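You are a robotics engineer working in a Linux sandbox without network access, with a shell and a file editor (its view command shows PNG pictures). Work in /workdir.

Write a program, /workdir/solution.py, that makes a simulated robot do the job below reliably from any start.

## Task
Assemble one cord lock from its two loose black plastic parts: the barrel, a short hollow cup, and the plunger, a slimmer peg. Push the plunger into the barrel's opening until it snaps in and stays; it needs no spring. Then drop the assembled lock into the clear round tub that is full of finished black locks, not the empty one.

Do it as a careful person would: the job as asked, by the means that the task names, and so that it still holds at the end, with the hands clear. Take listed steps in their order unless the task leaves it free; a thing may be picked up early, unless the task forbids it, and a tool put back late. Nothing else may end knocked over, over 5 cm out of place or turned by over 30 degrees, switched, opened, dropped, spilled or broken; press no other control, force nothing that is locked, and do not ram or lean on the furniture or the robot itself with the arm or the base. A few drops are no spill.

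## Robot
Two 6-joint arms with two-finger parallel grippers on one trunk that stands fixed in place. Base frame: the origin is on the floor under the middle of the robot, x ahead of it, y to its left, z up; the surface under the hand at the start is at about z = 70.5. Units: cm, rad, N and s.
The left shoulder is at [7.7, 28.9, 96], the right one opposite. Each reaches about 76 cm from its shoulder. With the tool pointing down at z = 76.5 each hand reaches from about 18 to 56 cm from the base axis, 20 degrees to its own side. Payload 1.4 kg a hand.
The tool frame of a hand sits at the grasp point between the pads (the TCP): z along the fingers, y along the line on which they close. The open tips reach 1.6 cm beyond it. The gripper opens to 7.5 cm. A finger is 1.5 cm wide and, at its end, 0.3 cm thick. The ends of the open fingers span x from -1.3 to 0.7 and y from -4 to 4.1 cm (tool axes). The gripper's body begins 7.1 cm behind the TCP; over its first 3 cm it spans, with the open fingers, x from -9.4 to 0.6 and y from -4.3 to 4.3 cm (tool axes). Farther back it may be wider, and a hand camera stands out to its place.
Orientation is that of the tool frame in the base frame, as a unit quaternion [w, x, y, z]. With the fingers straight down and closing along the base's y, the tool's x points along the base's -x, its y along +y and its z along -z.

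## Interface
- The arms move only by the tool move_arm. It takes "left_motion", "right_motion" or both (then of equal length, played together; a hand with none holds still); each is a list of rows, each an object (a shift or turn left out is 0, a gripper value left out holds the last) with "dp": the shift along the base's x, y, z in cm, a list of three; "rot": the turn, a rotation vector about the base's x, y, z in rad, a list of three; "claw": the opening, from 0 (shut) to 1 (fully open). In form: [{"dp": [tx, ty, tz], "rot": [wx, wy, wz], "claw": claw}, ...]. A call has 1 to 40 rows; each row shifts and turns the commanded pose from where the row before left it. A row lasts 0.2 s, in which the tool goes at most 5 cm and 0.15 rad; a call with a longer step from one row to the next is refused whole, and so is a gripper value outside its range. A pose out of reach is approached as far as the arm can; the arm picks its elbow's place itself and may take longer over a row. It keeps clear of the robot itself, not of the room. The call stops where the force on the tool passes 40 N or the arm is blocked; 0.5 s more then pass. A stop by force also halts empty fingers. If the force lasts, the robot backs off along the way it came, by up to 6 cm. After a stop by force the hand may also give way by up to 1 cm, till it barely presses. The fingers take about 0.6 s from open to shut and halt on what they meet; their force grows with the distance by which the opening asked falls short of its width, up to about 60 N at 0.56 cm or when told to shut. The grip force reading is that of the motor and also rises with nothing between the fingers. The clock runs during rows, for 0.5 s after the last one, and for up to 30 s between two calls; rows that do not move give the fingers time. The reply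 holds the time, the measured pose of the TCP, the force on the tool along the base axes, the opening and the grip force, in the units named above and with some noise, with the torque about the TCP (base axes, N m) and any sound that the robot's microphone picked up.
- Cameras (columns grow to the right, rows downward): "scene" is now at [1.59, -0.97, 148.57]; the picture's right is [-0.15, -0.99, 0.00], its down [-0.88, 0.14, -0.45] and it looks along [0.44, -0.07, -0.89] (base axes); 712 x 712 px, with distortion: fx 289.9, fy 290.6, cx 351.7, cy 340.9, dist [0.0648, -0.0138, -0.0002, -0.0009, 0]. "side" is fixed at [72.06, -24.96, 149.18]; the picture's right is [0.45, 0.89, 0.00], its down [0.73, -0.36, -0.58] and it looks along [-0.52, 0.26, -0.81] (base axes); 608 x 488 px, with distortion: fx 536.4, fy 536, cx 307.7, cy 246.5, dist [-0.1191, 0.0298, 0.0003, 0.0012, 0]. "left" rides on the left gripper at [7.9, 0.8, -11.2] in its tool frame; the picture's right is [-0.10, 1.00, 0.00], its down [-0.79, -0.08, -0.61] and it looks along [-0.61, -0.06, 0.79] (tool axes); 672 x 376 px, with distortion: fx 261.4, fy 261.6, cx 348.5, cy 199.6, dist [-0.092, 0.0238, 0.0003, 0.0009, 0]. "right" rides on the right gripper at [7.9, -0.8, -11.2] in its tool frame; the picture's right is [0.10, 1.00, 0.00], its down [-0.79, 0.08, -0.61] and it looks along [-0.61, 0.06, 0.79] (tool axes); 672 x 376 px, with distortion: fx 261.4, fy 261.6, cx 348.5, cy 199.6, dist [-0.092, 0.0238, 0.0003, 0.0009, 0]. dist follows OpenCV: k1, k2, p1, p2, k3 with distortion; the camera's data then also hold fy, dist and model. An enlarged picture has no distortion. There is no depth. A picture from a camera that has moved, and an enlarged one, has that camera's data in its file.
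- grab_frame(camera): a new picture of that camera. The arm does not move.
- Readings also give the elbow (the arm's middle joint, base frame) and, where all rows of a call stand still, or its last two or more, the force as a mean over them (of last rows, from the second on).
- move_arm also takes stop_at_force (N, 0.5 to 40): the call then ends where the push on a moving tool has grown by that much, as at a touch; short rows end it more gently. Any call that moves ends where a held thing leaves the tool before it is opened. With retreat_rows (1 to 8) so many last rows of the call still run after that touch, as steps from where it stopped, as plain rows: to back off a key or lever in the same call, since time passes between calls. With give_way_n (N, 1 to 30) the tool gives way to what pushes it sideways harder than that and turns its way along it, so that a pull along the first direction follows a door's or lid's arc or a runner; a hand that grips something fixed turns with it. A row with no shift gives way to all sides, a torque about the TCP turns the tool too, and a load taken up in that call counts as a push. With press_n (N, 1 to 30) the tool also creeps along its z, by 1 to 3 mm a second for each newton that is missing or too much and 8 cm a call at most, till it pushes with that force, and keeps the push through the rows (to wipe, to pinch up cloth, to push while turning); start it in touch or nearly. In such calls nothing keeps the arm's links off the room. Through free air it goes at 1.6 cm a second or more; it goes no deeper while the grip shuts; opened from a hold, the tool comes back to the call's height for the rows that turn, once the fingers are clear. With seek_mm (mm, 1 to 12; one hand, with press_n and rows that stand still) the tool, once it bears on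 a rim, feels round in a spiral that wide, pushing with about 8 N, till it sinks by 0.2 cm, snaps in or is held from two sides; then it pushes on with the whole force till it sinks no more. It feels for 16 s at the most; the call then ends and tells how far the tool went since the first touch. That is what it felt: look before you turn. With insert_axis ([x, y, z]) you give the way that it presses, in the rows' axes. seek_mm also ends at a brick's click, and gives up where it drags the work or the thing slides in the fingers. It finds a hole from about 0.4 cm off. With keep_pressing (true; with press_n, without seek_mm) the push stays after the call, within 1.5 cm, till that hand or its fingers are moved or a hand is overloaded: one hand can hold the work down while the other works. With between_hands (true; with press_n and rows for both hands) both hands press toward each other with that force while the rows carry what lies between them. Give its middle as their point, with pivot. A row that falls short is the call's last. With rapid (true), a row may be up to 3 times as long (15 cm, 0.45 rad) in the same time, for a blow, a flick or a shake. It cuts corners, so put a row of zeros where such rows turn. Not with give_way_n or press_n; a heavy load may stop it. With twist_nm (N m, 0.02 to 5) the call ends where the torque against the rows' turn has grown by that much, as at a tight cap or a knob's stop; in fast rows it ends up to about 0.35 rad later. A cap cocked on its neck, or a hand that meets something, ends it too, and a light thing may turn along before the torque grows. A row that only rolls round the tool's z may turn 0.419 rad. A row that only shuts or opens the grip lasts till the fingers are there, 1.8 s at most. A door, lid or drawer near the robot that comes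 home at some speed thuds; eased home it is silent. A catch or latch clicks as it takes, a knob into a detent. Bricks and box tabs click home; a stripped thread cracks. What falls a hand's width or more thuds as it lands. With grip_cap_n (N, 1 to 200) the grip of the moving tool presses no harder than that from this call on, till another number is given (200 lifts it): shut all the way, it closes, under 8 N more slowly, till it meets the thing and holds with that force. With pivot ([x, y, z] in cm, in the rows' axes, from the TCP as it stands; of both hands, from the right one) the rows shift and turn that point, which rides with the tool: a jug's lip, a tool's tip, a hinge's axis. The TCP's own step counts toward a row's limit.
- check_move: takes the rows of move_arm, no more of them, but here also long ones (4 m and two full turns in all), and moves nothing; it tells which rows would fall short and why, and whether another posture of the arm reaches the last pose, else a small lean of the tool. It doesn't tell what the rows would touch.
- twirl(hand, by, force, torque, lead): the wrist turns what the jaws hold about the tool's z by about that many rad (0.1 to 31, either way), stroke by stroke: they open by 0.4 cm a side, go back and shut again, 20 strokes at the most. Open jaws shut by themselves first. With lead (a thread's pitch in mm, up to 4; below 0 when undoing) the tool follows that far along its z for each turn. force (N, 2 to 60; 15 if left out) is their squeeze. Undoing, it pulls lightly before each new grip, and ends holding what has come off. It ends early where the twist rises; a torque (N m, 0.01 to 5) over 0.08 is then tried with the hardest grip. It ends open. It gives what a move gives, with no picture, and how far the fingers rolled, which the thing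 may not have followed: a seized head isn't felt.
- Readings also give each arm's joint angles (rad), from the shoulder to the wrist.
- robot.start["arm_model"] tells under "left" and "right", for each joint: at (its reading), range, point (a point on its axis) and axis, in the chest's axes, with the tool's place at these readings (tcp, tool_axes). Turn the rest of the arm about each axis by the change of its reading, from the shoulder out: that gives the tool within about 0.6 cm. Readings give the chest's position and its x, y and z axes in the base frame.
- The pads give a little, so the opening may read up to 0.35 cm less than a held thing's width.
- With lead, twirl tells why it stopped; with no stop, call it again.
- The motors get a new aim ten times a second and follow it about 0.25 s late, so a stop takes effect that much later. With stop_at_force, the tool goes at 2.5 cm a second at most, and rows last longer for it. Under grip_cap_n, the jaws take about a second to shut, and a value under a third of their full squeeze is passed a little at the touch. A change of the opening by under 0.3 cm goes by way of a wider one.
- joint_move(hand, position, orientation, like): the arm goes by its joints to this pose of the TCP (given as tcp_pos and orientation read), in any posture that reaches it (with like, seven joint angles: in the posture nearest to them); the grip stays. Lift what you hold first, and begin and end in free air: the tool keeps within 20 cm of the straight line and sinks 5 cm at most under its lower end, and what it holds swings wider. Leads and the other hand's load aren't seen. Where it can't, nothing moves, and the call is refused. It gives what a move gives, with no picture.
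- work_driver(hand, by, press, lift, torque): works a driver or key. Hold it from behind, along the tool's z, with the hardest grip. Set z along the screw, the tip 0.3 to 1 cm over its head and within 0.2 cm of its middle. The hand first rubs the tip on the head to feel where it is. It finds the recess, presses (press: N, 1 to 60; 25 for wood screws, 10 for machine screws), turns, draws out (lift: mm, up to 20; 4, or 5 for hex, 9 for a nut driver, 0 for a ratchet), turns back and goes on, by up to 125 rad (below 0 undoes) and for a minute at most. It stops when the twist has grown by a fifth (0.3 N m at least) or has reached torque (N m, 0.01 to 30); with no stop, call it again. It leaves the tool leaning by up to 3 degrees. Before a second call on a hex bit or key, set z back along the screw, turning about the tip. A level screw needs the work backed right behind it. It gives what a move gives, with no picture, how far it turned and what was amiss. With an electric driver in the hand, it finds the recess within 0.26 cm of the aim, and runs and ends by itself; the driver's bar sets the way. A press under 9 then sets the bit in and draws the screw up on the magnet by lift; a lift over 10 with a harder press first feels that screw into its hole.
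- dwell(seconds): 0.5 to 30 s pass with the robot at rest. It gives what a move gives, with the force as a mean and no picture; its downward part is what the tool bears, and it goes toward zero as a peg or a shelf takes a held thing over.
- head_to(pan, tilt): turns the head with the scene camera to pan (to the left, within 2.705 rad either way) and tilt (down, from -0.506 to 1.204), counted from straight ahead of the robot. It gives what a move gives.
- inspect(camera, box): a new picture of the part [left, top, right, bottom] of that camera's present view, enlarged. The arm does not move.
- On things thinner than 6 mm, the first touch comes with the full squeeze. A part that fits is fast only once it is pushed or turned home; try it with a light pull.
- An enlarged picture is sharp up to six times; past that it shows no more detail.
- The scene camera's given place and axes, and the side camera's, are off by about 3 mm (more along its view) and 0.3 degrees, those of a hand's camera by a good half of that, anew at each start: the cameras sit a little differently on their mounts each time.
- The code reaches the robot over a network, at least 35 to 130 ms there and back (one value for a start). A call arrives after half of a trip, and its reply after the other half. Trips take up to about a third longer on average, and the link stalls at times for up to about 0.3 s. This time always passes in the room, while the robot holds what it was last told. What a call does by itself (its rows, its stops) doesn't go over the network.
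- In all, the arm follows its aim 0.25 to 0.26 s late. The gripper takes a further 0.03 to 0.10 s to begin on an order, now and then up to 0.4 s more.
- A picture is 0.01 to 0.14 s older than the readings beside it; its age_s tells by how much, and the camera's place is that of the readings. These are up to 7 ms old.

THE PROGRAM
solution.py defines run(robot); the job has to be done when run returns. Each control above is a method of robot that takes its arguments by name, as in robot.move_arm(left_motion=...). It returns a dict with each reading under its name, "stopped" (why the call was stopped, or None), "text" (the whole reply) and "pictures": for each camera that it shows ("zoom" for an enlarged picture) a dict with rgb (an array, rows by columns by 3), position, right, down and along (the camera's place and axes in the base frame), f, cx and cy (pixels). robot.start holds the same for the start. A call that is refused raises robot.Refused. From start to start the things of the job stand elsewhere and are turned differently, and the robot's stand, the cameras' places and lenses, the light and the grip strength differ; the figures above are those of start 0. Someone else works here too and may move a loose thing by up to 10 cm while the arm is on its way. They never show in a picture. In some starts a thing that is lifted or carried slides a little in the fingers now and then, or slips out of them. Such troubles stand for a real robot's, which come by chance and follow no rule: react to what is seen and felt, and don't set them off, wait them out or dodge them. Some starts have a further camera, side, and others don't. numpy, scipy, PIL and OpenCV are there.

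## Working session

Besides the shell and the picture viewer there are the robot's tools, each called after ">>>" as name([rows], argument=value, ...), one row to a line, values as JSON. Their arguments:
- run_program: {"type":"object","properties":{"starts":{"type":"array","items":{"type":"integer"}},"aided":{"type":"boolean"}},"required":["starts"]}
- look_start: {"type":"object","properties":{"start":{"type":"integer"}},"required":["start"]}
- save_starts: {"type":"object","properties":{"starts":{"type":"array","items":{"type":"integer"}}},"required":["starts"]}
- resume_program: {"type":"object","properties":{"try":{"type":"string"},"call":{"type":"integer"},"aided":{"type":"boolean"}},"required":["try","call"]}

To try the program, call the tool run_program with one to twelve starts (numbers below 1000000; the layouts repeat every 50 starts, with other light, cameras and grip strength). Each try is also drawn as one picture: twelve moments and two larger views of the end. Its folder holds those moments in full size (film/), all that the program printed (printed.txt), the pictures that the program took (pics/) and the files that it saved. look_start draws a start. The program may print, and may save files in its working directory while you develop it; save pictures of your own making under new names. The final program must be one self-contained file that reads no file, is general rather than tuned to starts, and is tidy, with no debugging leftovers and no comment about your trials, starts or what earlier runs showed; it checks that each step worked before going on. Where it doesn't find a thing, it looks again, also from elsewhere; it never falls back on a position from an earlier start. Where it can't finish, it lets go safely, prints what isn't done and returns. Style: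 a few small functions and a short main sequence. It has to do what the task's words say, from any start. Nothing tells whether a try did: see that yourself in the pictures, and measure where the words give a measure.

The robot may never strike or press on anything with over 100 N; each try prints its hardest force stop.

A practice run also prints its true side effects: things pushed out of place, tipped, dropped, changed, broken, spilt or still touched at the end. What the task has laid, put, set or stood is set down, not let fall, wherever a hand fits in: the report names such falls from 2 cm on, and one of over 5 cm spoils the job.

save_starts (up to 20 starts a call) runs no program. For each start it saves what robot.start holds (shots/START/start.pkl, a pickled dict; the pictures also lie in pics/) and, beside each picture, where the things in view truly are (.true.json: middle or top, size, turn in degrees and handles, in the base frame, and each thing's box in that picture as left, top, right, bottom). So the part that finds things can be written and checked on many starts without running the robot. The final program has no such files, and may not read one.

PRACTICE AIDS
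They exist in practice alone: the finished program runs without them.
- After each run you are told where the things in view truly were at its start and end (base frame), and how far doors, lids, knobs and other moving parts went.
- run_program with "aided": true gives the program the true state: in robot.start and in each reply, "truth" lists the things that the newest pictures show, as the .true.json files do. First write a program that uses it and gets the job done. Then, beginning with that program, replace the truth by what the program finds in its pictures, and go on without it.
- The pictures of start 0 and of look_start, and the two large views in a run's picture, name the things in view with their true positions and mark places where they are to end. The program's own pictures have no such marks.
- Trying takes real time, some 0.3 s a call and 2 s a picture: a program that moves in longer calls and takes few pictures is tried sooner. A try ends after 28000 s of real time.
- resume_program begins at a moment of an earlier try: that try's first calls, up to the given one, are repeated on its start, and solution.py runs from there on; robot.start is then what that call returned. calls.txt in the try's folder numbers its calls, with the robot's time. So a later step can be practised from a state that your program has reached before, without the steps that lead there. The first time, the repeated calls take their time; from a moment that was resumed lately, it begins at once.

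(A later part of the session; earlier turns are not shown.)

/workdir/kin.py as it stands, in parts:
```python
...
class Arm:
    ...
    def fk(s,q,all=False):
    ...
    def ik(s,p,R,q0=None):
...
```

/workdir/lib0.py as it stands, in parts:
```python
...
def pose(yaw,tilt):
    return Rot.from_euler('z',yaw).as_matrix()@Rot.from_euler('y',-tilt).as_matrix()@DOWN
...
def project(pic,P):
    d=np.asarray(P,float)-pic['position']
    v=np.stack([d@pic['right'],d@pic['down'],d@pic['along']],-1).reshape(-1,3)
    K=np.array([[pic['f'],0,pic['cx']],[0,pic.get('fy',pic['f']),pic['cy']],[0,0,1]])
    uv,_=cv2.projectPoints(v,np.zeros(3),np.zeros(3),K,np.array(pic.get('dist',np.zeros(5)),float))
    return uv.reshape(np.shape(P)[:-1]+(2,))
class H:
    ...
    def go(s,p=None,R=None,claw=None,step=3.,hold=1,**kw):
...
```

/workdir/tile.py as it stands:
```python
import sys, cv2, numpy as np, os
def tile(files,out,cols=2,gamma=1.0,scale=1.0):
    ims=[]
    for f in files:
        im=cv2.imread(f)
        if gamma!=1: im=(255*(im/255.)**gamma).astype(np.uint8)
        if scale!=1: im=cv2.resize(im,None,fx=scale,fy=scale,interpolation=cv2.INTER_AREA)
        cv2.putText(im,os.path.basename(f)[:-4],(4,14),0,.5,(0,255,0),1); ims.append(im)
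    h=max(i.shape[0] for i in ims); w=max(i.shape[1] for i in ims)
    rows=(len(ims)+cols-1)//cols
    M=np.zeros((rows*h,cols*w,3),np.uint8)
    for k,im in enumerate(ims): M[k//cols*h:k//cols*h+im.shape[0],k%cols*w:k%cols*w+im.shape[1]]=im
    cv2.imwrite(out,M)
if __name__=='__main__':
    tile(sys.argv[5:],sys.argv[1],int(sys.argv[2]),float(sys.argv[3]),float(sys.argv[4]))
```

```bash
cd /workdir; ls runs/004_start0 runs/004_start0/pics; cat runs/004_start0/printed.txt | cut -c1-150 | head -135; python3 tile.py v/a.png 2 0.6 1 runs/004_start0/pics/1*.png
```

```text
runs/004_start0:
calls.txt
film
film.png
log.pkl
pics
printed.txt
solution.py

runs/004_start0/pics:
000_left.json
000_left.png
000_right.json
000_right.png
000_scene.json
000_scene.png
000_side.json
000_side.png
124_left.json
124_left.png
125_zoom.json
125_zoom.png
126_zoom.json
126_zoom.png
left go [45.   8.3 76. ] err [-0.23 -0.17  0.44] rerr [-0.057 -0.222  0.158] F [-1.2, 1.0, 1.6] w 7.5 None []
rce: [-0.2, -0.4, 0.4]
right_moment: [0.0, 0.0, 0.02]
right_gripper_width: 7.5
right_grip_force: 0.0
right_joint angles: [0.517, 0.236, 0.0, 1.414, 1.489, 1.564, 0.511]
right_elbow: [13.08, -25.99, 121.69]
left joints allow a turn about the tool's z of: [2.094, -2.094]
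chest position: [0.01, 0.0, 95.98]
chest axes: [[1.0, 0.0, 0.0], [0.0, 1.0, 0.0], [0.0, 0.0, 1.0]]
head pan, tilt: [-0.155, 1.107]
left go [45.   8.3 76. ] err [-0.27 -0.05 -0.51] rerr [0.344 0.49  0.108] F [3.0, -2.6, -1.4] w 7.5 None []

right_joint angles: [0.517, 0.236, 0.0, 1.414, 1.489, 1.564, 0.511]
right_elbow: [13.08, -25.99, 121.69]
left joints allow a turn about the tool's z of: [2.094, -2.094]
chest position: [0.01, 0.0, 95.98]
chest axes: [[1.0, 0.0, 0.0], [0.0, 1.0, 0.0], [0.0, 0.0, 1.0]]
head pan, tilt: [-0.155, 1.107]
left go [45.   8.3 76. ] err [-0.25  0.1  -0.48] rerr [0.202 0.486 0.181] F [2.7, -1.7, -1.5] w 7.5 None []

right_joint angles: [0.517, 0.236, 0.0, 1.414, 1.489, 1.564, 0.511]
right_elbow: [13.08, -25.99, 121.69]
left joints allow a turn about the tool's z of: [2.094, -2.094]
chest position: [0.01, 0.0, 95.98]
chest axes: [[1.0, 0.0, 0.0], [0.0, 1.0, 0.0], [0.0, 0.0, 1.0]]
head pan, tilt: [-0.155, 1.107]
left go [45.   8.3 76. ] err [-0.12  0.02  0.35] rerr [ 0.019 -0.398 -0.04 ] F [-4.4, 2.0, 2.0] w 7.5 None []

right_joint angles: [0.517, 0.236, 0.0, 1.414, 1.489, 1.564, 0.511]
right_elbow: [13.08, -25.99, 121.69]
left joints allow a turn about the tool's z of: [2.094, -2.094]
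chest position: [0.01, 0.0, 95.98]
chest axes: [[1.0, 0.0, 0.0], [0.0, 1.0, 0.0], [0.0, 0.0, 1.0]]
head pan, tilt: [-0.155, 1.107]
left go [45.   8.3 76. ] err [-0.14  0.   -0.45] rerr [0.404 0.695 0.118] F [3.2, -1.2, -2.3] w 7.5 None []

right_joint angles: [0.517, 0.236, 0.0, 1.414, 1.489, 1.564, 0.511]
right_elbow: [13.08, -25.99, 121.69]
left joints allow a turn about the tool's z of: [2.094, -2.094]
chest position: [0.01, 0.0, 95.98]
chest axes: [[1.0, 0.0, 0.0], [0.0, 1.0, 0.0], [0.0, 0.0, 1.0]]
head pan, tilt: [-0.155, 1.107]
left go [45.   8.3 76. ] err [-0.14  0.01 -0.45] rerr [0.404 0.695 0.118] F [3.2, -1.7, -1.5] w 7.5 None []
left go [45.   8.3 76. ] err [-0.15  0.01 -0.45] rerr [0.404 0.695 0.118] F [3.3, -2.7, -2.6] w 7.5 None []
left go [45.   8.3 76. ] err [-0.15  0.02 -0.45] rerr [0.404 0.695 0.118] F [3.6, -2.2, -1.7] w 7.5 None []
left go [45.1  8.3 76. ] err [-0.25  0.02 -0.45] rerr [0.404 0.695 0.118] F [1.9, -1.2, -1.7] w 7.5 None []
left go [45.2  8.3 76. ] err [-0.33  0.04 -0.45] rerr [0.404 0.695 0.118] F [0.2, 0.0, -3.3] w 7.5 None []
left go [45.3  8.3 76. ] err [-0.43  0.04 -0.44] rerr [0.404 0.695 0.118] F [1.3, -0.6, -1.6] w 7.5 None []
left go [45.4  8.3 76. ] err [-0.43  0.01 -0.37] rerr [0.377 0.589 0.126] F [-2.1, 0.5, -0.8] w 7.5 None []
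left go [45.5  8.3 76. ] err [-0.34 -0.06 -0.25] rerr [0.175 0.379 0.189] F [-1.6, 0.9, -1.2] w 7.5 None []
left go [45.6  8.3 76. ] err [-0.26 -0.01 -0.15] rerr [0.219 0.107 0.212] F [-1.9, 0.0, 0.5] w 7.5 None []
left go [45.7  8.3 76. ] err [-0.23 -0.02 -0.09] rerr [0.086 0.028 0.187] F [-2.7, 0.9, 0.6] w 7.5 None []
left go [45.8  8.3 76. ] err [-0.28 -0.05 -0.04] rerr [ 0.059 -0.078  0.196] F [-2.2, 0.7, 0.1] w 7.5 None []
left go [45.7  8.3 76. ] err [-0.18 -0.05 -0.04] rerr [ 0.059 -0.078  0.196] F [-2.5, 0.7, 0.1] w 7.5 None []
left go [45.6  8.3 76. ] err [-0.1  -0.08 -0.04] rerr [ 0.059 -0.078  0.196] F [-0.5, -0.3, -0.1] w 7.5 None []
left go [45.5  8.3 76. ] err [-0.02 -0.1  -0.04] rerr [ 0.059 -0.078  0.196] F [0.5, -1.1, -0.4] w 7.5 None []
left go [45.4  8.3 76. ] err [-0.   -0.14 -0.07] rerr [0.118 0.02  0.081] F [-0.5, 0.3, 0.8] w 7.5 None []
left go [45.3  8.3 76. ] err [-0.   -0.07 -0.16] rerr [0.173 0.232 0.064] F [1.7, -1.7, -0.6] w 7.5 None []
left go [45.2  8.3 76. ] err [ 0.05 -0.04 -0.19] rerr [0.173 0.232 0.064] F [2.2, -2.3, -1.1] w 7.5 None []
left go [45.1  8.3 76. ] err [-0.16  0.1  -0.37] rerr [0.483 0.562 0.159] F [3.2, -0.9, -2.2] w 7.5 None []
left go [45.   8.3 76. ] err [-0.19  0.15 -0.48] rerr [0.51  0.668 0.151] F [3.2, -1.2, -2.3] w 7.5 None []
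left go [44.9  8.3 76. ] err [-0.12  0.18 -0.48] rerr [0.51  0.668 0.151] F [3.7, -1.4, -3.1] w 7.5 None []
left go [44.8  8.3 76. ] err [-0.13  0.23 -0.49] rerr [0.643 0.747 0.175] F [2.9, -2.3, -2.1] w 7.5 None []
left go [44.7  8.3 76. ] err [-0.13  0.27 -0.47] rerr [0.57  0.766 0.036] F [3.0, -1.6, -1.6] w 7.5 None []
left go [44.6  8.3 76. ] err [-0.12  0.29 -0.54] rerr [0.57  0.766 0.036] F [4.1, -1.4, -2.3] w 7.5 None []
left go [44.5  8.3 76. ] err [-0.14  0.26 -0.59] rerr [0.597 0.872 0.028] F [3.5, -0.2, -2.1] w 7.5 None []
left go [44.4  8.3 76. ] err [-0.04  0.26 -0.58] rerr [0.597 0.872 0.028] F [3.6, -0.7, -1.3] w 7.5 None []
left go [44.3  8.3 76. ] err [-0.17  0.16 -0.59] rerr [ 0.524  0.89  -0.111] F [3.5, -1.5, -2.2] w 7.5 None []
left go [44.2  8.3 76. ] err [-0.2   0.17 -0.68] rerr [ 0.63   0.863 -0.078] F [3.3, -0.8, -2.2] w 7.5 None []
left go [44.3  8.3 76. ] err [-0.29  0.2  -0.67] rerr [ 0.63   0.863 -0.078] F [2.8, -1.0, -2.3] w 7.5 None []
left go [44.4  8.3 76. ] err [-0.39  0.19 -0.67] rerr [ 0.63   0.863 -0.078] F [0.6, 0.8, -1.1] w 7.5 None []
left go [44.5  8.3 76. ] err [-0.42  0.25 -0.65] rerr [ 0.524  0.89  -0.111] F [0.0, 0.4, -1.7] w 7.5 None []
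left go [44.6  8.3 76. ] err [-0.5   0.22 -0.63] rerr [0.57  0.766 0.036] F [-0.6, -0.2, -1.2] w 7.5 None []
left go [44.7  8.3 76. ] err [-0.45  0.22 -0.51] rerr [ 0.322  0.681 -0.048] F [-0.7, -0.3, -2.1] w 7.5 None []
left go [44.8  8.3 76. ] err [-0.38  0.16 -0.42] rerr [0.235 0.477 0.075] F [-1.6, -0.3, -1.2] w 7.5 None []
left go [44.9  8.3 76. ] err [-0.34  0.1  -0.33] rerr [0.208 0.371 0.083] F [-1.5, 0.5, -0.6] w 7.5 None []
left go [45.   8.3 76. ] err [-0.33  0.07 -0.24] rerr [0.208 0.371 0.083] F [-0.9, 1.2, -1.1] w 7.5 None []
left go [45.   8.4 76. ] err [-0.31  0.01 -0.23] rerr [0.175 0.379 0.189] F [-0.5, 0.0, -1.5] w 7.5 None []
left go [45.   8.5 76. ] err [-0.24  0.03 -0.24] rerr [0.254 0.246 0.23 ] F [0.1, -1.0, -0.6] w 7.5 None []
left go [45.   8.6 76. ] err [-0.21 -0.02 -0.24] rerr [0.254 0.246 0.23 ] F [0.3, -1.4, -0.8] w 7.5 None []
left go [45.   8.7 76. ] err [-0.15 -0.01 -0.24] rerr [0.328 0.228 0.369] F [2.2, -1.7, -1.3] w 7.5 None []
left go [45.   8.8 76. ] err [-0.12 -0.06 -0.25] rerr [0.328 0.228 0.369] F [1.2, -2.1, -1.4] w 7.5 None []
left go [45.   8.9 76. ] err [-0.11  0.05 -0.3 ] rerr [0.469 0.339 0.421] F [1.6, -1.8, -1.7] w 7.5 None []
left go [45.  9. 76.] err [-0.09  0.   -0.3 ] rerr [0.469 0.339 0.421] F [1.9, -2.2, -1.8] w 7.5 None []
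left go [45.   9.1 76. ] err [-0.23 -0.01 -0.4 ] rerr [0.523 0.552 0.404] F [1.7, -2.7, -1.0] w 7.5 None []
left go [45.  9. 76.] err [-0.23  0.09 -0.4 ] rerr [0.523 0.552 0.404] F [1.7, -0.5, -1.8] w 7.5 None []
left go [45.   8.9 76. ] err [-0.24  0.17 -0.4 ] rerr [0.529 0.437 0.306] F [0.9, -1.2, -0.7] w 7.5 None []
left go [45.   8.8 76. ] err [-0.24  0.21 -0.4 ] rerr [0.529 0.437 0.306] F [-0.3, 0.9, -0.2] w 7.5 None []
left go [45.   8.7 76. ] err [-0.28  0.26 -0.36] rerr [0.589 0.535 0.192] F [-1.1, 0.2, -2.1] w 7.5 None []
left go [45.   8.6 76. ] err [-0.29  0.29 -0.38] rerr [0.581 0.502 0.165] F [-0.4, 1.1, -0.5] w 7.5 None []
left go [45.   8.5 76. ] err [-0.3   0.36 -0.38] rerr [0.581 0.502 0.165] F [-2.1, 1.3, -0.7] w 7.5 None []
left go [45.   8.4 76. ] err [-0.27  0.31 -0.32] rerr [0.42  0.317 0.149] F [-0.9, 2.2, -0.6] w 7.5 None []
left go [45.   8.3 76. ] err [-0.27  0.41 -0.32] rerr [0.453 0.308 0.043] F [-0.8, 1.9, -1.0] w 7.5 None []
left go [45.   8.2 76. ] err [-0.16  0.24 -0.15] rerr [ 0.312  0.197 -0.009] F [-1.9, 1.2, 0.2] w 7.5 None []
left go [45.   8.1 76. ] err [-0.12  0.19 -0.09] rerr [ 0.045  0.039 -0.058] F [-1.8, 2.0, 0.4] w 7.5 None []
left go [45.  8. 76.] err [-0.2   0.16 -0.07] rerr [ 0.078  0.03  -0.164] F [-0.6, 0.6, -0.5] w 7.5 None []
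left go [45.   7.9 76. ] err [-0.21  0.21 -0.06] rerr [ 0.078  0.03  -0.164] F [-1.0, 1.5, 0.4] w 7.5 None []
left go [45.   7.8 76. ] err [-0.22  0.12 -0.02] rerr [-0.036  0.025 -0.224] F [-1.9, 1.6, 0.5] w 7.5 None []
left go [45.   7.7 76. ] err [-0.13  0.07  0.07] rerr [-0.123 -0.179 -0.101] F [-1.7, 2.3, 1.1] w 7.5 None []
left go [45.   7.6 76. ] err [-0.03  0.12  0.17] rerr [-0.159 -0.318 -0.12 ] F [-1.6, 2.1, 0.8] w 7.5 None []
left go [45.   7.5 76. ] err [-0.06  0.2   0.17] rerr [-0.197 -0.16  -0.24 ] F [-1.6, 2.0, 0.6] w 7.5 None []
left go [45.   7.6 76. ] err [-0.06  0.09  0.17] rerr [-0.197 -0.16  -0.24 ] F [-2.9, 2.7, 1.1] w 7.5 None []
left go [45.   7.7 76. ] err [-0.05 -0.    0.17] rerr [-0.197 -0.16  -0.24 ] F [-0.8, 1.2, 1.4] w 7.5 None []
left go [45.   7.8 76. ] err [-0.03 -0.06  0.17] rerr [-0.197 -0.16  -0.24 ] F [-1.2, 1.3, -0.2] w 7.5 None []
left go [45.   7.9 76. ] err [ 0.   -0.09  0.15] rerr [-0.123 -0.179 -0.101] F [-0.8, 0.2, 0.4] w 7.5 None []
left go [45.  8. 76.] err [ 0.02 -0.16  0.15] rerr [-0.123 -0.179 -0.101] F [0.1, -0.1, 0.0] w 7.5 None []
left go [45.   8.1 76. ] err [ 0.04 -0.2   0.15] rerr [-0.156 -0.171  0.005] F [-0.1, -0.4, -0.6] w 7.5 None []
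left go [45.   8.2 76. ] err [-0.04 -0.19  0.09] rerr [-0.094  0.074  0.015] F [1.3, -1.6, 1.2] w 7.5 None []
left go [45.   8.3 76. ] err [-0.04 -0.2   0.05] rerr [-0.154 -0.023  0.13 ] F [2.9, -2.9, -0.5] w 7.5 None []
left go [45.   8.3 76.1] err [ 0.02 -0.09 -0.06] rerr [-0.047 -0.051  0.163] F [0.6, -1.1, 0.2] w 7.5 None []
left go [45.   8.3 76.2] err [ 0.   -0.07 -0.16] rerr [-0.02   0.056  0.154] F [0.7, -1.2, -1.0] w 7.5 None []
left go [45.   8.3 76.3] err [-0.02 -0.06 -0.26] rerr [0.113 0.135 0.179] F [0.5, -1.0, -1.4] w 7.5 None []
left go [45.   8.3 76.4] err [-0.05 -0.05 -0.36] rerr [0.148 0.273 0.197] F [2.0, -0.1, -2.5] w 7.5 None []
left go [45.   8.3 76.5] err [-0.06 -0.04 -0.42] rerr [0.148 0.273 0.197] F [2.7, -1.4, -2.1] w 7.5 None []
left go [45.   8.3 76.6] err [-0.07 -0.04 -0.49] rerr [0.148 0.273 0.197] F [3.0, -1.8, -2.0] w 7.5 None []
left go [45.   8.3 76.7] err [-0.08 -0.01 -0.44] rerr [0.148 0.273 0.197] F [2.3, -1.5, -2.7] w 7.5 None []
left go [45.   8.3 76.8] err [-0.12 -0.02 -0.4 ] rerr [0.148 0.273 0.197] F [1.8, -1.9, -3.3] w 7.5 None []
left go [45.   8.3 76.7] err [-0.14 -0.06 -0.3 ] rerr [0.067 0.259 0.032] F [2.2, -1.8, -1.0] w 7.5 None []
left go [45.   8.3 76.6] err [-0.12 -0.02 -0.21] rerr [0.148 0.273 0.197] F [0.7, -1.6, -0.8] w 7.5 None []
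left go [45.   8.3 76.5] err [-0.11  0.   -0.12] rerr [0.148 0.273 0.197] F [0.9, -0.3, -0.4] w 7.5 None []
left go [45.   8.3 76.4] err [-0.11  0.   -0.02] rerr [0.148 0.273 0.197] F [-0.1, -0.7, -0.3] w 7.5 None []
left go [45.   8.3 76.3] err [-0.12 -0.03  0.08] rerr [0.148 0.273 0.197] F [0.7, 0.0, 0.9] w 7.5 None []
left go [45.   8.3 76.2] err [-0.09 -0.04  0.19] rerr [0.113 0.135 0.179] F [-0.5, 0.2, 0.6] w 7.5 None []
left go [45.   8.3 76.1] err [ 0.07 -0.08  0.36] rerr [-0.047 -0.051  0.163] F [0.0, -0.2, 0.8] w 7.5 None []
left go [45.   8.3 76. ] err [ 0.07 -0.11  0.39] rerr [-0.004 -0.323  0.185] F [-0.9, 1.0, 2.4] w 7.5 None []
left go [45.   8.3 75.9] err [ 0.06 -0.1   0.44] rerr [-0.083 -0.19   0.144] F [-0.1, -0.3, 2.1] w 7.5 None []
left go [45.   8.3 75.8] err [ 0.13 -0.14  0.42] rerr [-0.11  -0.296  0.152] F [-0.3, 0.6, 1.3] w 7.5 None []
left go [45.   8.3 75.7] err [ 0.14 -0.12  0.43] rerr [-0.137 -0.402  0.161] F [-0.3, 0.1, 1.7] w 7.5 None []
left go [45.   8.3 75.6] err [ 0.14 -0.12  0.53] rerr [-0.11  -0.296  0.152] F [-0.2, -0.6, 1.2] w 7.5 None []
left go [45.   8.3 75.5] err [ 0.13 -0.13  0.55] rerr [-0.11  -0.296  0.152] F [0.1, -0.4, 2.5] w 7.5 None []
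left go [45.   8.3 75.4] err [ 0.15 -0.12  0.53] rerr [-0.11  -0.296  0.152] F [0.4, -1.1, 2.3] w 7.5 None []
left go [45.   8.3 75.3] err [ 0.12 -0.13  0.52] rerr [-0.11  -0.296  0.152] F [-0.8, -0.1, 1.6] w 7.5 None []
left go [45.   8.3 75.2] err [ 0.13 -0.14  0.54] rerr [-0.11  -0.296  0.152] F [-0.3, -0.6, 1.9] w 7.5 None []
left go [45.   8.3 75.3] err [ 0.12 -0.15  0.44] rerr [-0.077 -0.304  0.046] F [0.3, 0.0, 0.9] w 7.5 None []
```

View /workdir/v/a.png

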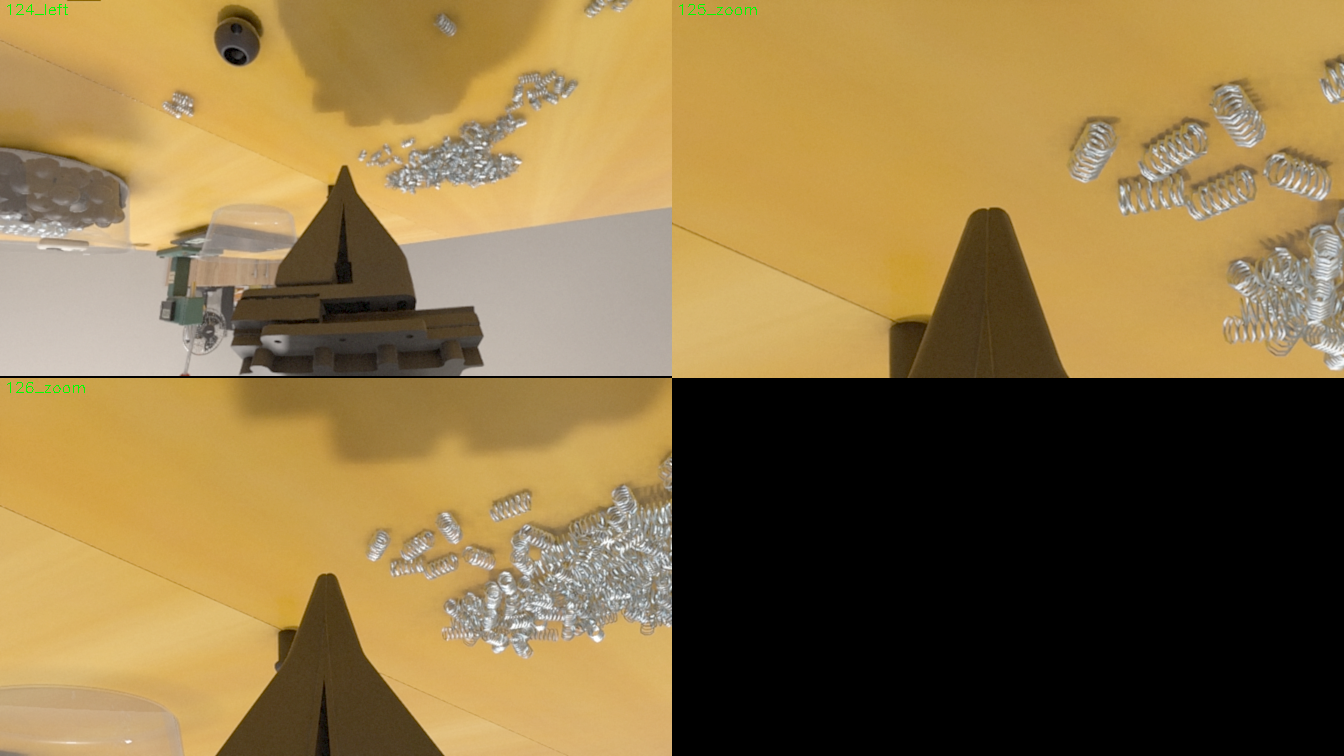

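```bash
cd /workdir; cat > an1.py <<'E'
from kin import *
import sys
np.set_printoptions(precision=1,suppress=True,linewidth=200)
st=pickle.load(open('shots/0/start.pkl','rb'))
A=Arm(st,'left')
log=pickle.load(open('runs/004_start0/log.pkl','rb'))
q0=None
for tag,p,R,r in log:
    q=np.array(r['left_joint angles'])
    qc,e=A.ik(p,R,q)
    pf,Rf=A.fk(q)
    print(tag,(1000*qc)[A.idx],(1000*q)[A.idx],(1000*(qc-q))[A.idx],10*(pf-r['left_tcp_pos']))
E
python3 an1.py; python3 -c "import matplotlib; print(matplotlib.__version__)"
```

```text
a [ 507.1 1077.5 1075.1  989.  1570.7    7.1] [ 511. 1061. 1089.  988. 1571.   14.] [ -3.9  16.5 -13.9   1.   -0.3  -6.9] [ 0.4  0.5 -0.1]
t [ 507.9  796.2 1612.2  433.2 1573.1    7.6] [ 513.  808. 1613.  429. 1576.   14.] [ -5.1 -11.8  -0.8   4.2  -2.9  -6.4] [ 0.2 -0.5  0. ]
t [ 509.   643.8 2007.  -109.3 1575.8    7.4] [ 510.  654. 2011. -113. 1578.   10.] [ -1.  -10.2  -4.    3.7  -2.2  -2.6] [-0.1  0.2 -0.2]
t [ 507.9  796.2 1612.2  433.2 1573.1    7.6] [ 510.  782. 1625.  428. 1576.    9.] [ -2.1  14.2 -12.8   5.2  -2.9  -1.4] [ 0.2 -0.2 -0.3]
t [ 509.   643.8 2007.  -109.3 1575.8    7.4] [ 511.  658. 2000. -103. 1578.   10.] [ -2.  -14.2   7.   -6.3  -2.2  -2.6] [-0.1  0.1 -0.3]
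h [ 509.   643.8 2007.  -109.3 1575.8    7.4] [ 511.  658. 2000. -103. 1578.   10.] [ -2.  -14.2   7.   -6.3  -2.2  -2.6] [-0.1  0.  -0.3]
h [ 509.   643.8 2007.  -109.3 1575.8    7.4] [ 511.  658. 2000. -103. 1578.   10.] [ -2.  -14.2   7.   -6.3  -2.2  -2.6] [-0.   0.  -0.3]
h [ 509.   643.8 2007.  -109.3 1575.8    7.4] [ 511.  658. 2000. -103. 1578.   10.] [ -2.  -14.2   7.   -6.3  -2.2  -2.6] [-0.  -0.1 -0.3]
s0 [ 507.7  646.1 2002.6 -107.2 1575.1    6.3] [ 511.  658. 2000. -103. 1578.   10.] [ -3.3 -11.9   2.6  -4.2  -2.9  -3.7] [-0.  -0.1 -0.3]
s0 [ 506.5  648.4 1998.3 -105.  1574.4    5.3] [ 510.  658. 2000. -103. 1578.   10.] [-3.5 -9.6 -1.7 -2.  -3.6 -4.7] [ 0.   0.1 -0.3]
s0 [ 505.2  650.6 1993.9 -102.9 1573.7    4.3] [ 510.  658. 2000. -103. 1578.   10.] [-4.8 -7.4 -6.1  0.1 -4.3 -5.7] [ 0.   0.1 -0.4]
s0 [ 504.   652.9 1989.5 -100.8 1573.     3.3] [ 510.  658. 1997. -103. 1578.   10.] [-6.  -5.1 -7.5  2.2 -5.  -6.7] [ 0.1 -0.2 -0.3]
s0 [ 502.8  655.2 1985.   -98.6 1572.3    2.3] [ 510.  658. 1991. -101. 1578.   10.] [-7.2 -2.8 -6.   2.4 -5.7 -7.7] [-0.  -0.5 -0.1]
s0 [ 501.6  657.4 1980.6  -96.5 1571.6    1.3] [ 506.  658. 1988. -101. 1578.    9.] [-4.4 -0.6 -7.4  4.5 -6.4 -7.7] [ 0.1  0.  -0.3]
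s0 [ 500.3  659.7 1976.2  -94.3 1570.9    0.2] [ 504.  658. 1984. -101. 1578.    7.] [-3.7  1.7 -7.8  6.7 -7.1 -6.8] [0.7 0.2 0.2]
s0 [ 499.1  662.  1971.7  -92.1 1570.3   -0.8] [ 504.  658. 1983.  -99. 1578.    7.] [ -4.9   4.  -11.3   6.9  -7.7  -7.8] [ 0.2  0.5 -0.2]
s0 [ 500.3  659.7 1976.2  -94.3 1570.9    0.2] [ 504.  658. 1983.  -99. 1578.    7.] [-3.7  1.7 -6.8  4.7 -7.1 -6.8] [ 0.2  0.5 -0.2]
s0 [ 501.6  657.4 1980.6  -96.5 1571.6    1.3] [ 506.  658. 1983.  -99. 1578.    7.] [-4.4 -0.6 -2.4  2.5 -6.4 -5.7] [-0.   0.  -0.2]
s0 [ 502.8  655.2 1985.   -98.6 1572.3    2.3] [ 506.  658. 1983.  -99. 1578.    7.] [-3.2 -2.8  2.   0.4 -5.7 -4.7] [ 0.2  0.2 -0.2]
s0 [ 504.   652.9 1989.5 -100.8 1573.     3.3] [ 508.  658. 1984.  -99. 1578.    7.] [-4.  -5.1  5.5 -1.8 -5.  -3.7] [ 0.2  0.  -0.2]
s0 [ 505.2  650.6 1993.9 -102.9 1573.7    4.3] [ 508.  658. 1988.  -99. 1578.    7.] [-2.8 -7.4  5.9 -3.9 -4.3 -2.7] [-0.3  0.1 -0.4]
s0 [ 506.5  648.4 1998.3 -105.  1574.4    5.3] [ 508.  658. 1990.  -99. 1578.    7.] [-1.5 -9.6  8.3 -6.  -3.6 -1.7] [-0.5  0.2 -0.6]
s0 [ 507.7  646.1 2002.6 -107.2 1575.1    6.3] [ 508.  656. 1998.  -99. 1578.    7.] [-0.3 -9.9  4.6 -8.2 -2.9 -0.7] [ 0.1  0.2 -0.1]
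s0 [ 509.   643.8 2007.  -109.3 1575.8    7.4] [ 510.  656. 2002. -103. 1578.    7.] [ -1.  -12.2   5.   -6.3  -2.2   0.4] [ 0.3 -0.7  0.3]
s0 [ 510.2  641.6 2011.4 -111.4 1576.5    8.4] [ 510.  654. 2005. -103. 1578.    7.] [  0.2 -12.4   6.4  -8.4  -1.5   1.4] [-0.1 -0.6  0.4]
s0 [ 511.5  639.4 2015.7 -113.5 1577.2    9.5] [ 510.  654. 2009. -105. 1578.    7.] [  1.5 -14.6   6.7  -8.5  -0.8   2.5] [-0.1 -0.5 -0.3]
s0 [ 512.8  637.1 2020.1 -115.6 1578.    10.5] [ 510.  649. 2014. -106. 1578.    7.] [  2.8 -11.9   6.1  -9.6  -0.    3.5] [ 0.2 -0.5  0.3]
s0 [ 514.   634.9 2024.4 -117.7 1578.7   11.6] [ 510.  649. 2018. -108. 1580.    9.] [  4.  -14.1   6.4  -9.7  -1.3   2.6] [0.2 0.1 0.2]
s0 [ 515.3  632.7 2028.7 -119.7 1579.4   12.6] [ 511.  649. 2021. -112. 1580.    9.] [  4.3 -16.3   7.7  -7.7  -0.6   3.6] [0.8 0.2 0.3]
s0 [ 516.6  630.4 2033.  -121.8 1580.1   13.7] [ 511.  649. 2023. -112. 1580.    9.] [  5.6 -18.6  10.   -9.8   0.1   4.7] [ 0.1  0.6 -0.3]
s0 [ 517.9  628.2 2037.3 -123.9 1580.9   14.7] [ 517.  646. 2030. -117. 1580.   10.] [  0.9 -17.8   7.3  -6.9   0.9   4.7] [ 0.1 -0.2 -0.3]
s0 [ 519.2  626.  2041.6 -125.9 1581.6   15.8] [ 517.  646. 2035. -120. 1580.   12.] [  2.2 -20.    6.6  -5.9   1.6   3.8] [ 0.1  0.4 -0.4]
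s0 [ 517.9  628.2 2037.3 -123.9 1580.9   14.7] [ 517.  646. 2035. -120. 1580.   12.] [  0.9 -17.8   2.3  -3.9   0.9   2.7] [ 0.   0.1 -0.5]
s0 [ 516.6  630.4 2033.  -121.8 1580.1   13.7] [ 517.  646. 2035. -119. 1580.   12.] [ -0.4 -15.6  -2.   -2.8   0.1   1.7] [-0.2  0.3 -0.6]
s0 [ 515.3  632.7 2028.7 -119.7 1579.4   12.6] [ 515.  646. 2035. -119. 1580.   12.] [  0.3 -13.3  -6.3  -0.7  -0.6   0.6] [-0.4  0.4 -0.8]
s0 [ 514.   634.9 2024.4 -117.7 1578.7   11.6] [ 515.  646. 2033. -119. 1580.   12.] [ -1.  -11.1  -8.6   1.3  -1.3  -0.4] [ 0.1  0.3 -0.5]
s0 [ 512.8  637.1 2020.1 -115.6 1578.    10.5] [ 513.  646. 2030. -119. 1580.   10.] [-0.2 -8.9 -9.9  3.4 -2.   0.5] [ 0.1  0.6 -0.9]
s0 [ 511.5  639.4 2015.7 -113.5 1577.2    9.5] [ 513.  646. 2025. -119. 1580.   10.] [-1.5 -6.6 -9.3  5.5 -2.8 -0.5] [ 0.3  0.1 -0.5]
s0 [ 510.2  641.6 2011.4 -111.4 1576.5    8.4] [ 513.  646. 2021. -117. 1580.   10.] [-2.8 -4.4 -9.6  5.6 -3.5 -1.6] [-0.1  0.1 -0.6]
s0 [ 509.   643.8 2007.  -109.3 1575.8    7.4] [ 511.  646. 2016. -113. 1578.   10.] [-2.  -2.2 -9.   3.7 -2.2 -2.6] [ 0.1  0.3 -0.5]
s1 [ 506.7  642.6 2009.5 -110.5 1574.6    5.5] [ 511.  646. 2016. -113. 1578.   10.] [-4.3 -3.4 -6.5  2.5 -3.4 -4.5] [-0.1 -0.1 -0.6]
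s1 [ 504.5  641.3 2011.9 -111.6 1573.3    3.7] [ 508.  646. 2016. -113. 1578.    9.] [-3.5 -4.7 -4.1  1.4 -4.7 -5.3] [-0.1 -0.1 -0.5]
s1 [ 502.2  640.1 2014.3 -112.8 1572.     1.8] [ 506.  646. 2016. -113. 1578.    9.] [-3.8 -5.9 -1.7  0.2 -6.  -7.2] [-0.   0.2 -0.5]
s1 [ 500.   638.9 2016.7 -114.  1570.7   -0.1] [ 504.  644. 2016. -113. 1578.    5.] [-4.  -5.1  0.7 -1.  -7.3 -5.1] [ 0.3 -0.1  0.3]
s1 [ 497.7  637.6 2019.1 -115.1 1569.4   -2. ] [ 503.  644. 2016. -113. 1578.    5.] [-5.3 -6.4  3.1 -2.1 -8.6 -7. ] [ 0.2 -0.3  0.4]
s1 [ 495.4  636.4 2021.4 -116.3 1568.2   -3.8] [ 499.  644. 2019. -113. 1576.    2.] [-3.6 -7.6  2.4 -3.3 -7.8 -5.8] [-0.3 -0.4  0.1]
s1 [ 493.1  635.2 2023.8 -117.4 1566.9   -5.7] [ 497.  644. 2019. -113. 1576.    0.] [-3.9 -8.8  4.8 -4.4 -9.1 -5.7] [ 0.  -0.   0.1]
s1 [ 490.8  634.  2026.1 -118.5 1565.6   -7.6] [ 497.  644. 2023. -113. 1576.    0.] [ -6.2 -10.    3.1  -5.5 -10.4  -7.6] [-0.1 -0.1  0.1]
s1 [ 493.1  635.2 2023.8 -117.4 1566.9   -5.7] [ 497.  644. 2023. -113. 1576.    0.] [-3.9 -8.8  0.8 -4.4 -9.1 -5.7] [-0.1 -0.1  0.1]
s1 [ 495.4  636.4 2021.4 -116.3 1568.2   -3.8] [ 497.  644. 2023. -113. 1576.    0.] [-1.6 -7.6 -1.6 -3.3 -7.8 -3.8] [0.  0.1 0.1]
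s1 [ 497.7  637.6 2019.1 -115.1 1569.4   -2. ] [ 499.  644. 2023. -113. 1576.    0.] [-1.3 -6.4 -3.9 -2.1 -6.6 -2. ] [-0.4 -0.1  0.1]
s1 [ 500.   638.9 2016.7 -114.  1570.7   -0.1] [ 501.  644. 2023. -113. 1576.    2.] [-1.  -5.1 -6.3 -1.  -5.3 -2.1] [-0.4 -0.5 -0.3]
s1 [ 502.2  640.1 2014.3 -112.8 1572.     1.8] [ 501.  644. 2023. -113. 1576.    2.] [ 1.2 -3.9 -8.7  0.2 -4.  -0.2] [-0.3  0.2 -0.1]
s1 [ 504.5  641.3 2011.9 -111.6 1573.3    3.7] [ 503.  644. 2023. -113. 1578.    2.] [  1.5  -2.7 -11.1   1.4  -4.7   1.7] [-0.5  0.1 -0.1]
s1 [ 506.7  642.6 2009.5 -110.5 1574.6    5.5] [ 504.  644. 2019. -113. 1578.    2.] [ 2.7 -1.4 -9.5  2.5 -3.4  3.5] [0.4 0.4 0.3]
s1 [ 509.   643.8 2007.  -109.3 1575.8    7.4] [ 504.  644. 2019. -113. 1578.    2.] [  5.   -0.2 -12.    3.7  -2.2   5.4] [0.4 0.4 0.3]
s1 [ 511.2  645.1 2004.6 -108.1 1577.1    9.2] [ 510.  644. 2014. -112. 1578.    5.] [ 1.2  1.1 -9.4  3.9 -0.9  4.2] [-0.4 -0.3 -0.2]
s1 [ 513.5  646.4 2002.1 -106.9 1578.4   11.1] [ 511.  644. 2011. -112. 1578.    7.] [ 2.5  2.4 -8.9  5.1  0.4  4.1] [0.  0.2 0. ]
s1 [ 515.7  647.6 1999.6 -105.6 1579.6   12.9] [ 515.  644. 2011. -112. 1578.   10.] [  0.7   3.6 -11.4   6.4   1.6   2.9] [-0.1 -0.2 -0.2]
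s1 [ 517.9  648.9 1997.1 -104.4 1580.9   14.8] [ 515.  644. 2009. -112. 1578.   10.] [  2.9   4.9 -11.9   7.6   2.9   4.8] [ 0.7 -0.1  0.3]
s1 [ 520.1  650.2 1994.6 -103.2 1582.1   16.6] [ 520.  644. 2007. -112. 1580.   14.] [  0.1   6.2 -12.4   8.8   2.1   2.6] [ 0.5 -0.4  0.4]
s1 [ 522.4  651.5 1992.1 -101.9 1583.4   18.4] [ 522.  644. 2004. -110. 1581.   16.] [  0.4   7.5 -11.9   8.1   2.4   2.4] [-0.1 -0.   0.1]
s1 [ 524.6  652.8 1989.6 -100.7 1584.6   20.2] [ 522.  646. 1998. -108. 1581.   16.] [ 2.6  6.8 -8.4  7.3  3.6  4.2] [ 0.3 -0.3 -0.3]
s1 [ 526.8  654.1 1987.1  -99.4 1585.9   22.1] [ 522.  646. 1998. -105. 1581.   16.] [  4.8   8.1 -10.9   5.6   4.9   6.1] [-0.   0.2 -0.6]
s1 [ 524.6  652.8 1989.6 -100.7 1584.6   20.2] [ 522.  646. 1998. -105. 1581.   16.] [ 2.6  6.8 -8.4  4.3  3.6  4.2] [-0.   0.3 -0.6]
s1 [ 522.4  651.5 1992.1 -101.9 1583.4   18.4] [ 522.  646. 1998. -105. 1581.   16.] [ 0.4  5.5 -5.9  3.1  2.4  2.4] [-0.1  0.2 -0.6]
s1 [ 520.1  650.2 1994.6 -103.2 1582.1   16.6] [ 522.  646. 1998. -105. 1580.   16.] [-1.9  4.2 -3.4  1.8  2.1  0.6] [-0.4 -0.3 -0.6]
s1 [ 517.9  648.9 1997.1 -104.4 1580.9   14.8] [ 520.  646. 1998. -105. 1580.   16.] [-2.1  2.9 -0.9  0.6  0.9 -1.2] [-0.2 -0.3 -0.4]
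s1 [ 515.7  647.6 1999.6 -105.6 1579.6   12.9] [ 518.  646. 1998. -105. 1580.   16.] [-2.3  1.6  1.6 -0.6 -0.4 -3.1] [ 0.   0.2 -0.4]
s1 [ 513.5  646.4 2002.1 -106.9 1578.4   11.1] [ 517.  646. 1998. -106. 1580.   14.] [-3.5  0.4  4.1 -0.9 -1.6 -2.9] [ 0.3 -0.  -0.3]
s1 [ 511.2  645.1 2004.6 -108.1 1577.1    9.2] [ 517.  646. 2002. -106. 1580.   14.] [-5.8 -0.9  2.6 -2.1 -2.9 -4.8] [-0.4 -0.3 -0.8]
s1 [ 509.   643.8 2007.  -109.3 1575.8    7.4] [ 513.  644. 2004. -106. 1580.   14.] [-4.  -0.2  3.  -3.3 -4.2 -6.6] [ 0.1  0.6 -0.1]
s2 [ 509.   641.  2006.7 -106.  1575.8    7.4] [ 511.  644. 2004. -106. 1580.   12.] [-2.  -3.   2.7 -0.  -4.2 -4.6] [0.  0.3 0. ]
s2 [ 509.   638.1 2006.3 -102.8 1575.8    7.4] [ 511.  644. 2002. -105. 1580.   10.] [-2.  -5.9  4.3  2.2 -4.2 -2.6] [ 0.8 -0.1  0.5]
s2 [ 509.   635.3 2005.9  -99.5 1575.8    7.4] [ 511.  644. 2002. -103. 1580.   10.] [-2.  -8.7  3.9  3.5 -4.2 -2.6] [0.6 0.  0.3]
s2 [ 509.   632.4 2005.5  -96.3 1575.8    7.4] [ 511.  644. 2004. -101. 1580.   10.] [ -2.  -11.6   1.5   4.7  -4.2  -2.6] [-0.2  0.5 -0.5]
s2 [ 509.   629.6 2005.   -93.  1575.8    7.4] [ 511.  642. 2004.  -99. 1580.   10.] [ -2.  -12.4   1.    6.   -4.2  -2.6] [-0.2  0.5 -0.2]
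s2 [ 509.   626.7 2004.6  -89.7 1575.8    7.4] [ 511.  641. 2004.  -98. 1580.   10.] [ -2.  -14.3   0.6   8.3  -4.2  -2.6] [-0.1  0.5 -0.2]
s2 [ 509.   623.9 2004.1  -86.5 1575.8    7.4] [ 511.  637. 2004.  -93. 1580.   10.] [ -2.  -13.1   0.1   6.5  -4.2  -2.6] [-0.3  0.3 -0.5]
s2 [ 509.   621.1 2003.7  -83.2 1575.8    7.4] [ 511.  632. 2004.  -89. 1580.   10.] [ -2.  -10.9  -0.3   5.8  -4.2  -2.6] [ 0.2  0.4 -0.1]
s2 [ 509.   623.9 2004.1  -86.5 1575.8    7.4] [ 511.  632. 2004.  -89. 1580.   12.] [-2.  -8.1  0.1  2.5 -4.2 -4.6] [ 0.4  0.7 -0.1]
s2 [ 509.   626.7 2004.6  -89.7 1575.8    7.4] [ 511.  632. 2004.  -89. 1580.   10.] [-2.  -5.3  0.6 -0.7 -4.2 -2.6] [ 0.2  0.4 -0. ]
s2 [ 509.   629.6 2005.   -93.  1575.8    7.4] [ 511.  634. 2004.  -89. 1580.   10.] [-2.  -4.4  1.  -4.  -4.2 -2.6] [-0.2  0.4 -0.8]
s2 [ 509.   632.4 2005.5  -96.3 1575.8    7.4] [ 511.  634. 2004.  -89. 1580.   10.] [-2.  -1.6  1.5 -7.3 -4.2 -2.6] [-0.2  0.4 -0.8]
s2 [ 509.   635.3 2005.9  -99.5 1575.8    7.4] [ 511.  634. 2004.  -89. 1580.   10.] [ -2.    1.3   1.9 -10.5  -4.2  -2.6] [-0.1  0.7 -0.8]
s2 [ 509.   638.1 2006.3 -102.8 1575.8    7.4] [ 511.  634. 2004.  -91. 1580.   10.] [ -2.    4.1   2.3 -11.8  -4.2  -2.6] [-0.   0.6 -0.7]
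s2 [ 509.   641.  2006.7 -106.  1575.8    7.4] [ 511.  634. 2004.  -98. 1580.   10.] [-2.   7.   2.7 -8.  -4.2 -2.6] [-0.3  0.2 -0.7]
s2 [ 509.   643.8 2007.  -109.3 1575.8    7.4] [ 511.  635. 2004. -101. 1580.   10.] [-2.   8.8  3.  -8.3 -4.2 -2.6] [ 0.1  0.3 -0.1]
s2 [ 509.   646.7 2007.4 -112.5 1575.8    7.4] [ 511.  637. 2004. -103. 1580.   10.] [-2.   9.7  3.4 -9.5 -4.2 -2.6] [ 0.3  0.1 -0.3]
s2 [ 509.   649.6 2007.7 -115.7 1575.8    7.4] [ 511.  641. 2004. -108. 1580.   10.] [-2.   8.6  3.7 -7.7 -4.2 -2.6] [-0.1  0.4 -0.3]
s2 [ 509.   652.5 2008.  -118.9 1575.8    7.4] [ 510.  644. 2004. -112. 1580.   10.] [-1.   8.5  4.  -6.9 -4.2 -2.6] [ 0.2  0.4 -0.3]
s2 [ 509.   655.4 2008.3 -122.1 1575.8    7.4] [ 510.  644. 2004. -112. 1580.   10.] [ -1.   11.4   4.3 -10.1  -4.2  -2.6] [ 0.2  0.4 -0.3]
s2 [ 509.   658.3 2008.6 -125.3 1575.8    7.4] [ 511.  648. 2004. -115. 1580.   10.] [ -2.   10.3   4.6 -10.3  -4.2  -2.6] [ 0.   0.2 -0.9]
s2 [ 509.   661.2 2008.9 -128.5 1575.8    7.4] [ 510.  649. 2005. -119. 1580.   10.] [-1.  12.2  3.9 -9.5 -4.2 -2.6] [0.3 0.4 0. ]
s2 [ 509.   664.2 2009.1 -131.7 1575.8    7.4] [ 511.  653. 2005. -120. 1580.   10.] [ -2.   11.2   4.1 -11.7  -4.2  -2.6] [-0.1  0.3 -0.5]
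s2 [ 509.   667.1 2009.4 -134.9 1575.8    7.4] [ 511.  654. 2005. -124. 1580.   10.] [ -2.   13.1   4.4 -10.9  -4.2  -2.6] [0.4 0.1 0.3]
s2 [ 509.   664.2 2009.1 -131.7 1575.8    7.4] [ 511.  654. 2005. -124. 1580.   10.] [-2.  10.2  4.1 -7.7 -4.2 -2.6] [0.5 0.2 0.3]
s2 [ 509.   661.2 2008.9 -128.5 1575.8    7.4] [ 511.  654. 2005. -124. 1580.   10.] [-2.   7.2  3.9 -4.5 -4.2 -2.6] [0.5 0.2 0.3]
s2 [ 509.   658.3 2008.6 -125.3 1575.8    7.4] [ 511.  654. 2005. -124. 1580.   10.] [-2.   4.3  3.6 -1.3 -4.2 -2.6] [0.6 0.2 0.3]
s2 [ 509.   655.4 2008.3 -122.1 1575.8    7.4] [ 511.  654. 2005. -124. 1580.   10.] [-2.   1.4  3.3  1.9 -4.2 -2.6] [0.6 0.2 0.2]
s2 [ 509.   652.5 2008.  -118.9 1575.8    7.4] [ 511.  654. 2005. -122. 1580.   10.] [-2.  -1.5  3.   3.1 -4.2 -2.6] [0.5 0.2 0.1]
s2 [ 509.   649.6 2007.7 -115.7 1575.8    7.4] [ 510.  654. 2005. -120. 1580.   10.] [-1.  -4.4  2.7  4.3 -4.2 -2.6] [ 0.4 -0.1  0.2]
s2 [ 509.   646.7 2007.4 -112.5 1575.8    7.4] [ 511.  654. 2005. -117. 1580.   10.] [-2.  -7.3  2.4  4.5 -4.2 -2.6] [ 0.2 -0.  -0. ]
s2 [ 509.   643.8 2007.  -109.3 1575.8    7.4] [ 510.  654. 2005. -115. 1580.   10.] [ -1.  -10.2   2.    5.7  -4.2  -2.6] [0.5 0.1 0.1]Traceback (most recent call last):
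  File "<string>", line 1, in <module>
    import matplotlib; print(matplotlib.__version__)
    ^^^^^^^^^^^^^^^^^
ModuleNotFoundError: No module named 'matplotlib'
```

```bash
cd /workdir; cat > body.py <<'E'
def zoomat(robot,cam,pic,T,k=6):
    uv=project(pic,T); H_,W_=pic['rgb'].shape[:2]
    w=W_/k/2; h=H_/k/2
    z=robot.inspect(camera=cam,box=[uv[0]-w,uv[1]-h,uv[0]+w,uv[1]+h])
    p=z['pictures']['zoom']; print(cam,uv,p['rgb'].shape,p['f'],p['cx'],p['cy'],z['text'])
    return p
def run(robot):
    L=H(robot,'left'); Rr=H(robot,'right')
    T=np.array([35.5,-17.6,75])
    Rr.go(T+[0,0,8],pose(0,0))
    pic=robot.grab_frame(camera='right')['pictures']['right']
    zoomat(robot,'right',pic,T,2.5)
    zoomat(robot,'right',pic,T,6)
    X=np.array([38,10,88.])
    L.go(X,pose(0,0),claw=0)
    Rr.go([40,-15,95],pose(0,0))
    Rr.go([45,-5,88],pose(np.pi/2,.85))
    pic=robot.grab_frame(camera='right')['pictures']['right']
    print(pic['position'],pic['along'])
    print(Rr.last['text'])
    zoomat(robot,'right',pic,X+[0,0,3],2)
    zoomat(robot,'right',pic,X,6)
    pic=robot.grab_frame(camera='side')['pictures']['side']
    zoomat(robot,'side',pic,X+[0,0,3],3)
    pic=robot.grab_frame(camera='scene')['pictures']['scene']
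    z=robot.inspect(camera='scene',box=[250,250,450,350]); print(z['pictures']['zoom']['rgb'].shape,z['text'])
    z=robot.inspect(camera='left',box=[300,120,400,220]); print(z['pictures']['zoom']['rgb'].shape,z['text'])
    z=robot.inspect(camera='left',box=[320,120,380,220]); print(z['pictures']['zoom']['rgb'].shape,z['text'])
    z=robot.inspect(camera='left',box=[320,140,380,200]); print(z['pictures']['zoom']['rgb'].shape,z['text'])
    print(z.keys())
E
cat lib0.py body.py > solution.py
```

```text
(no output)
```

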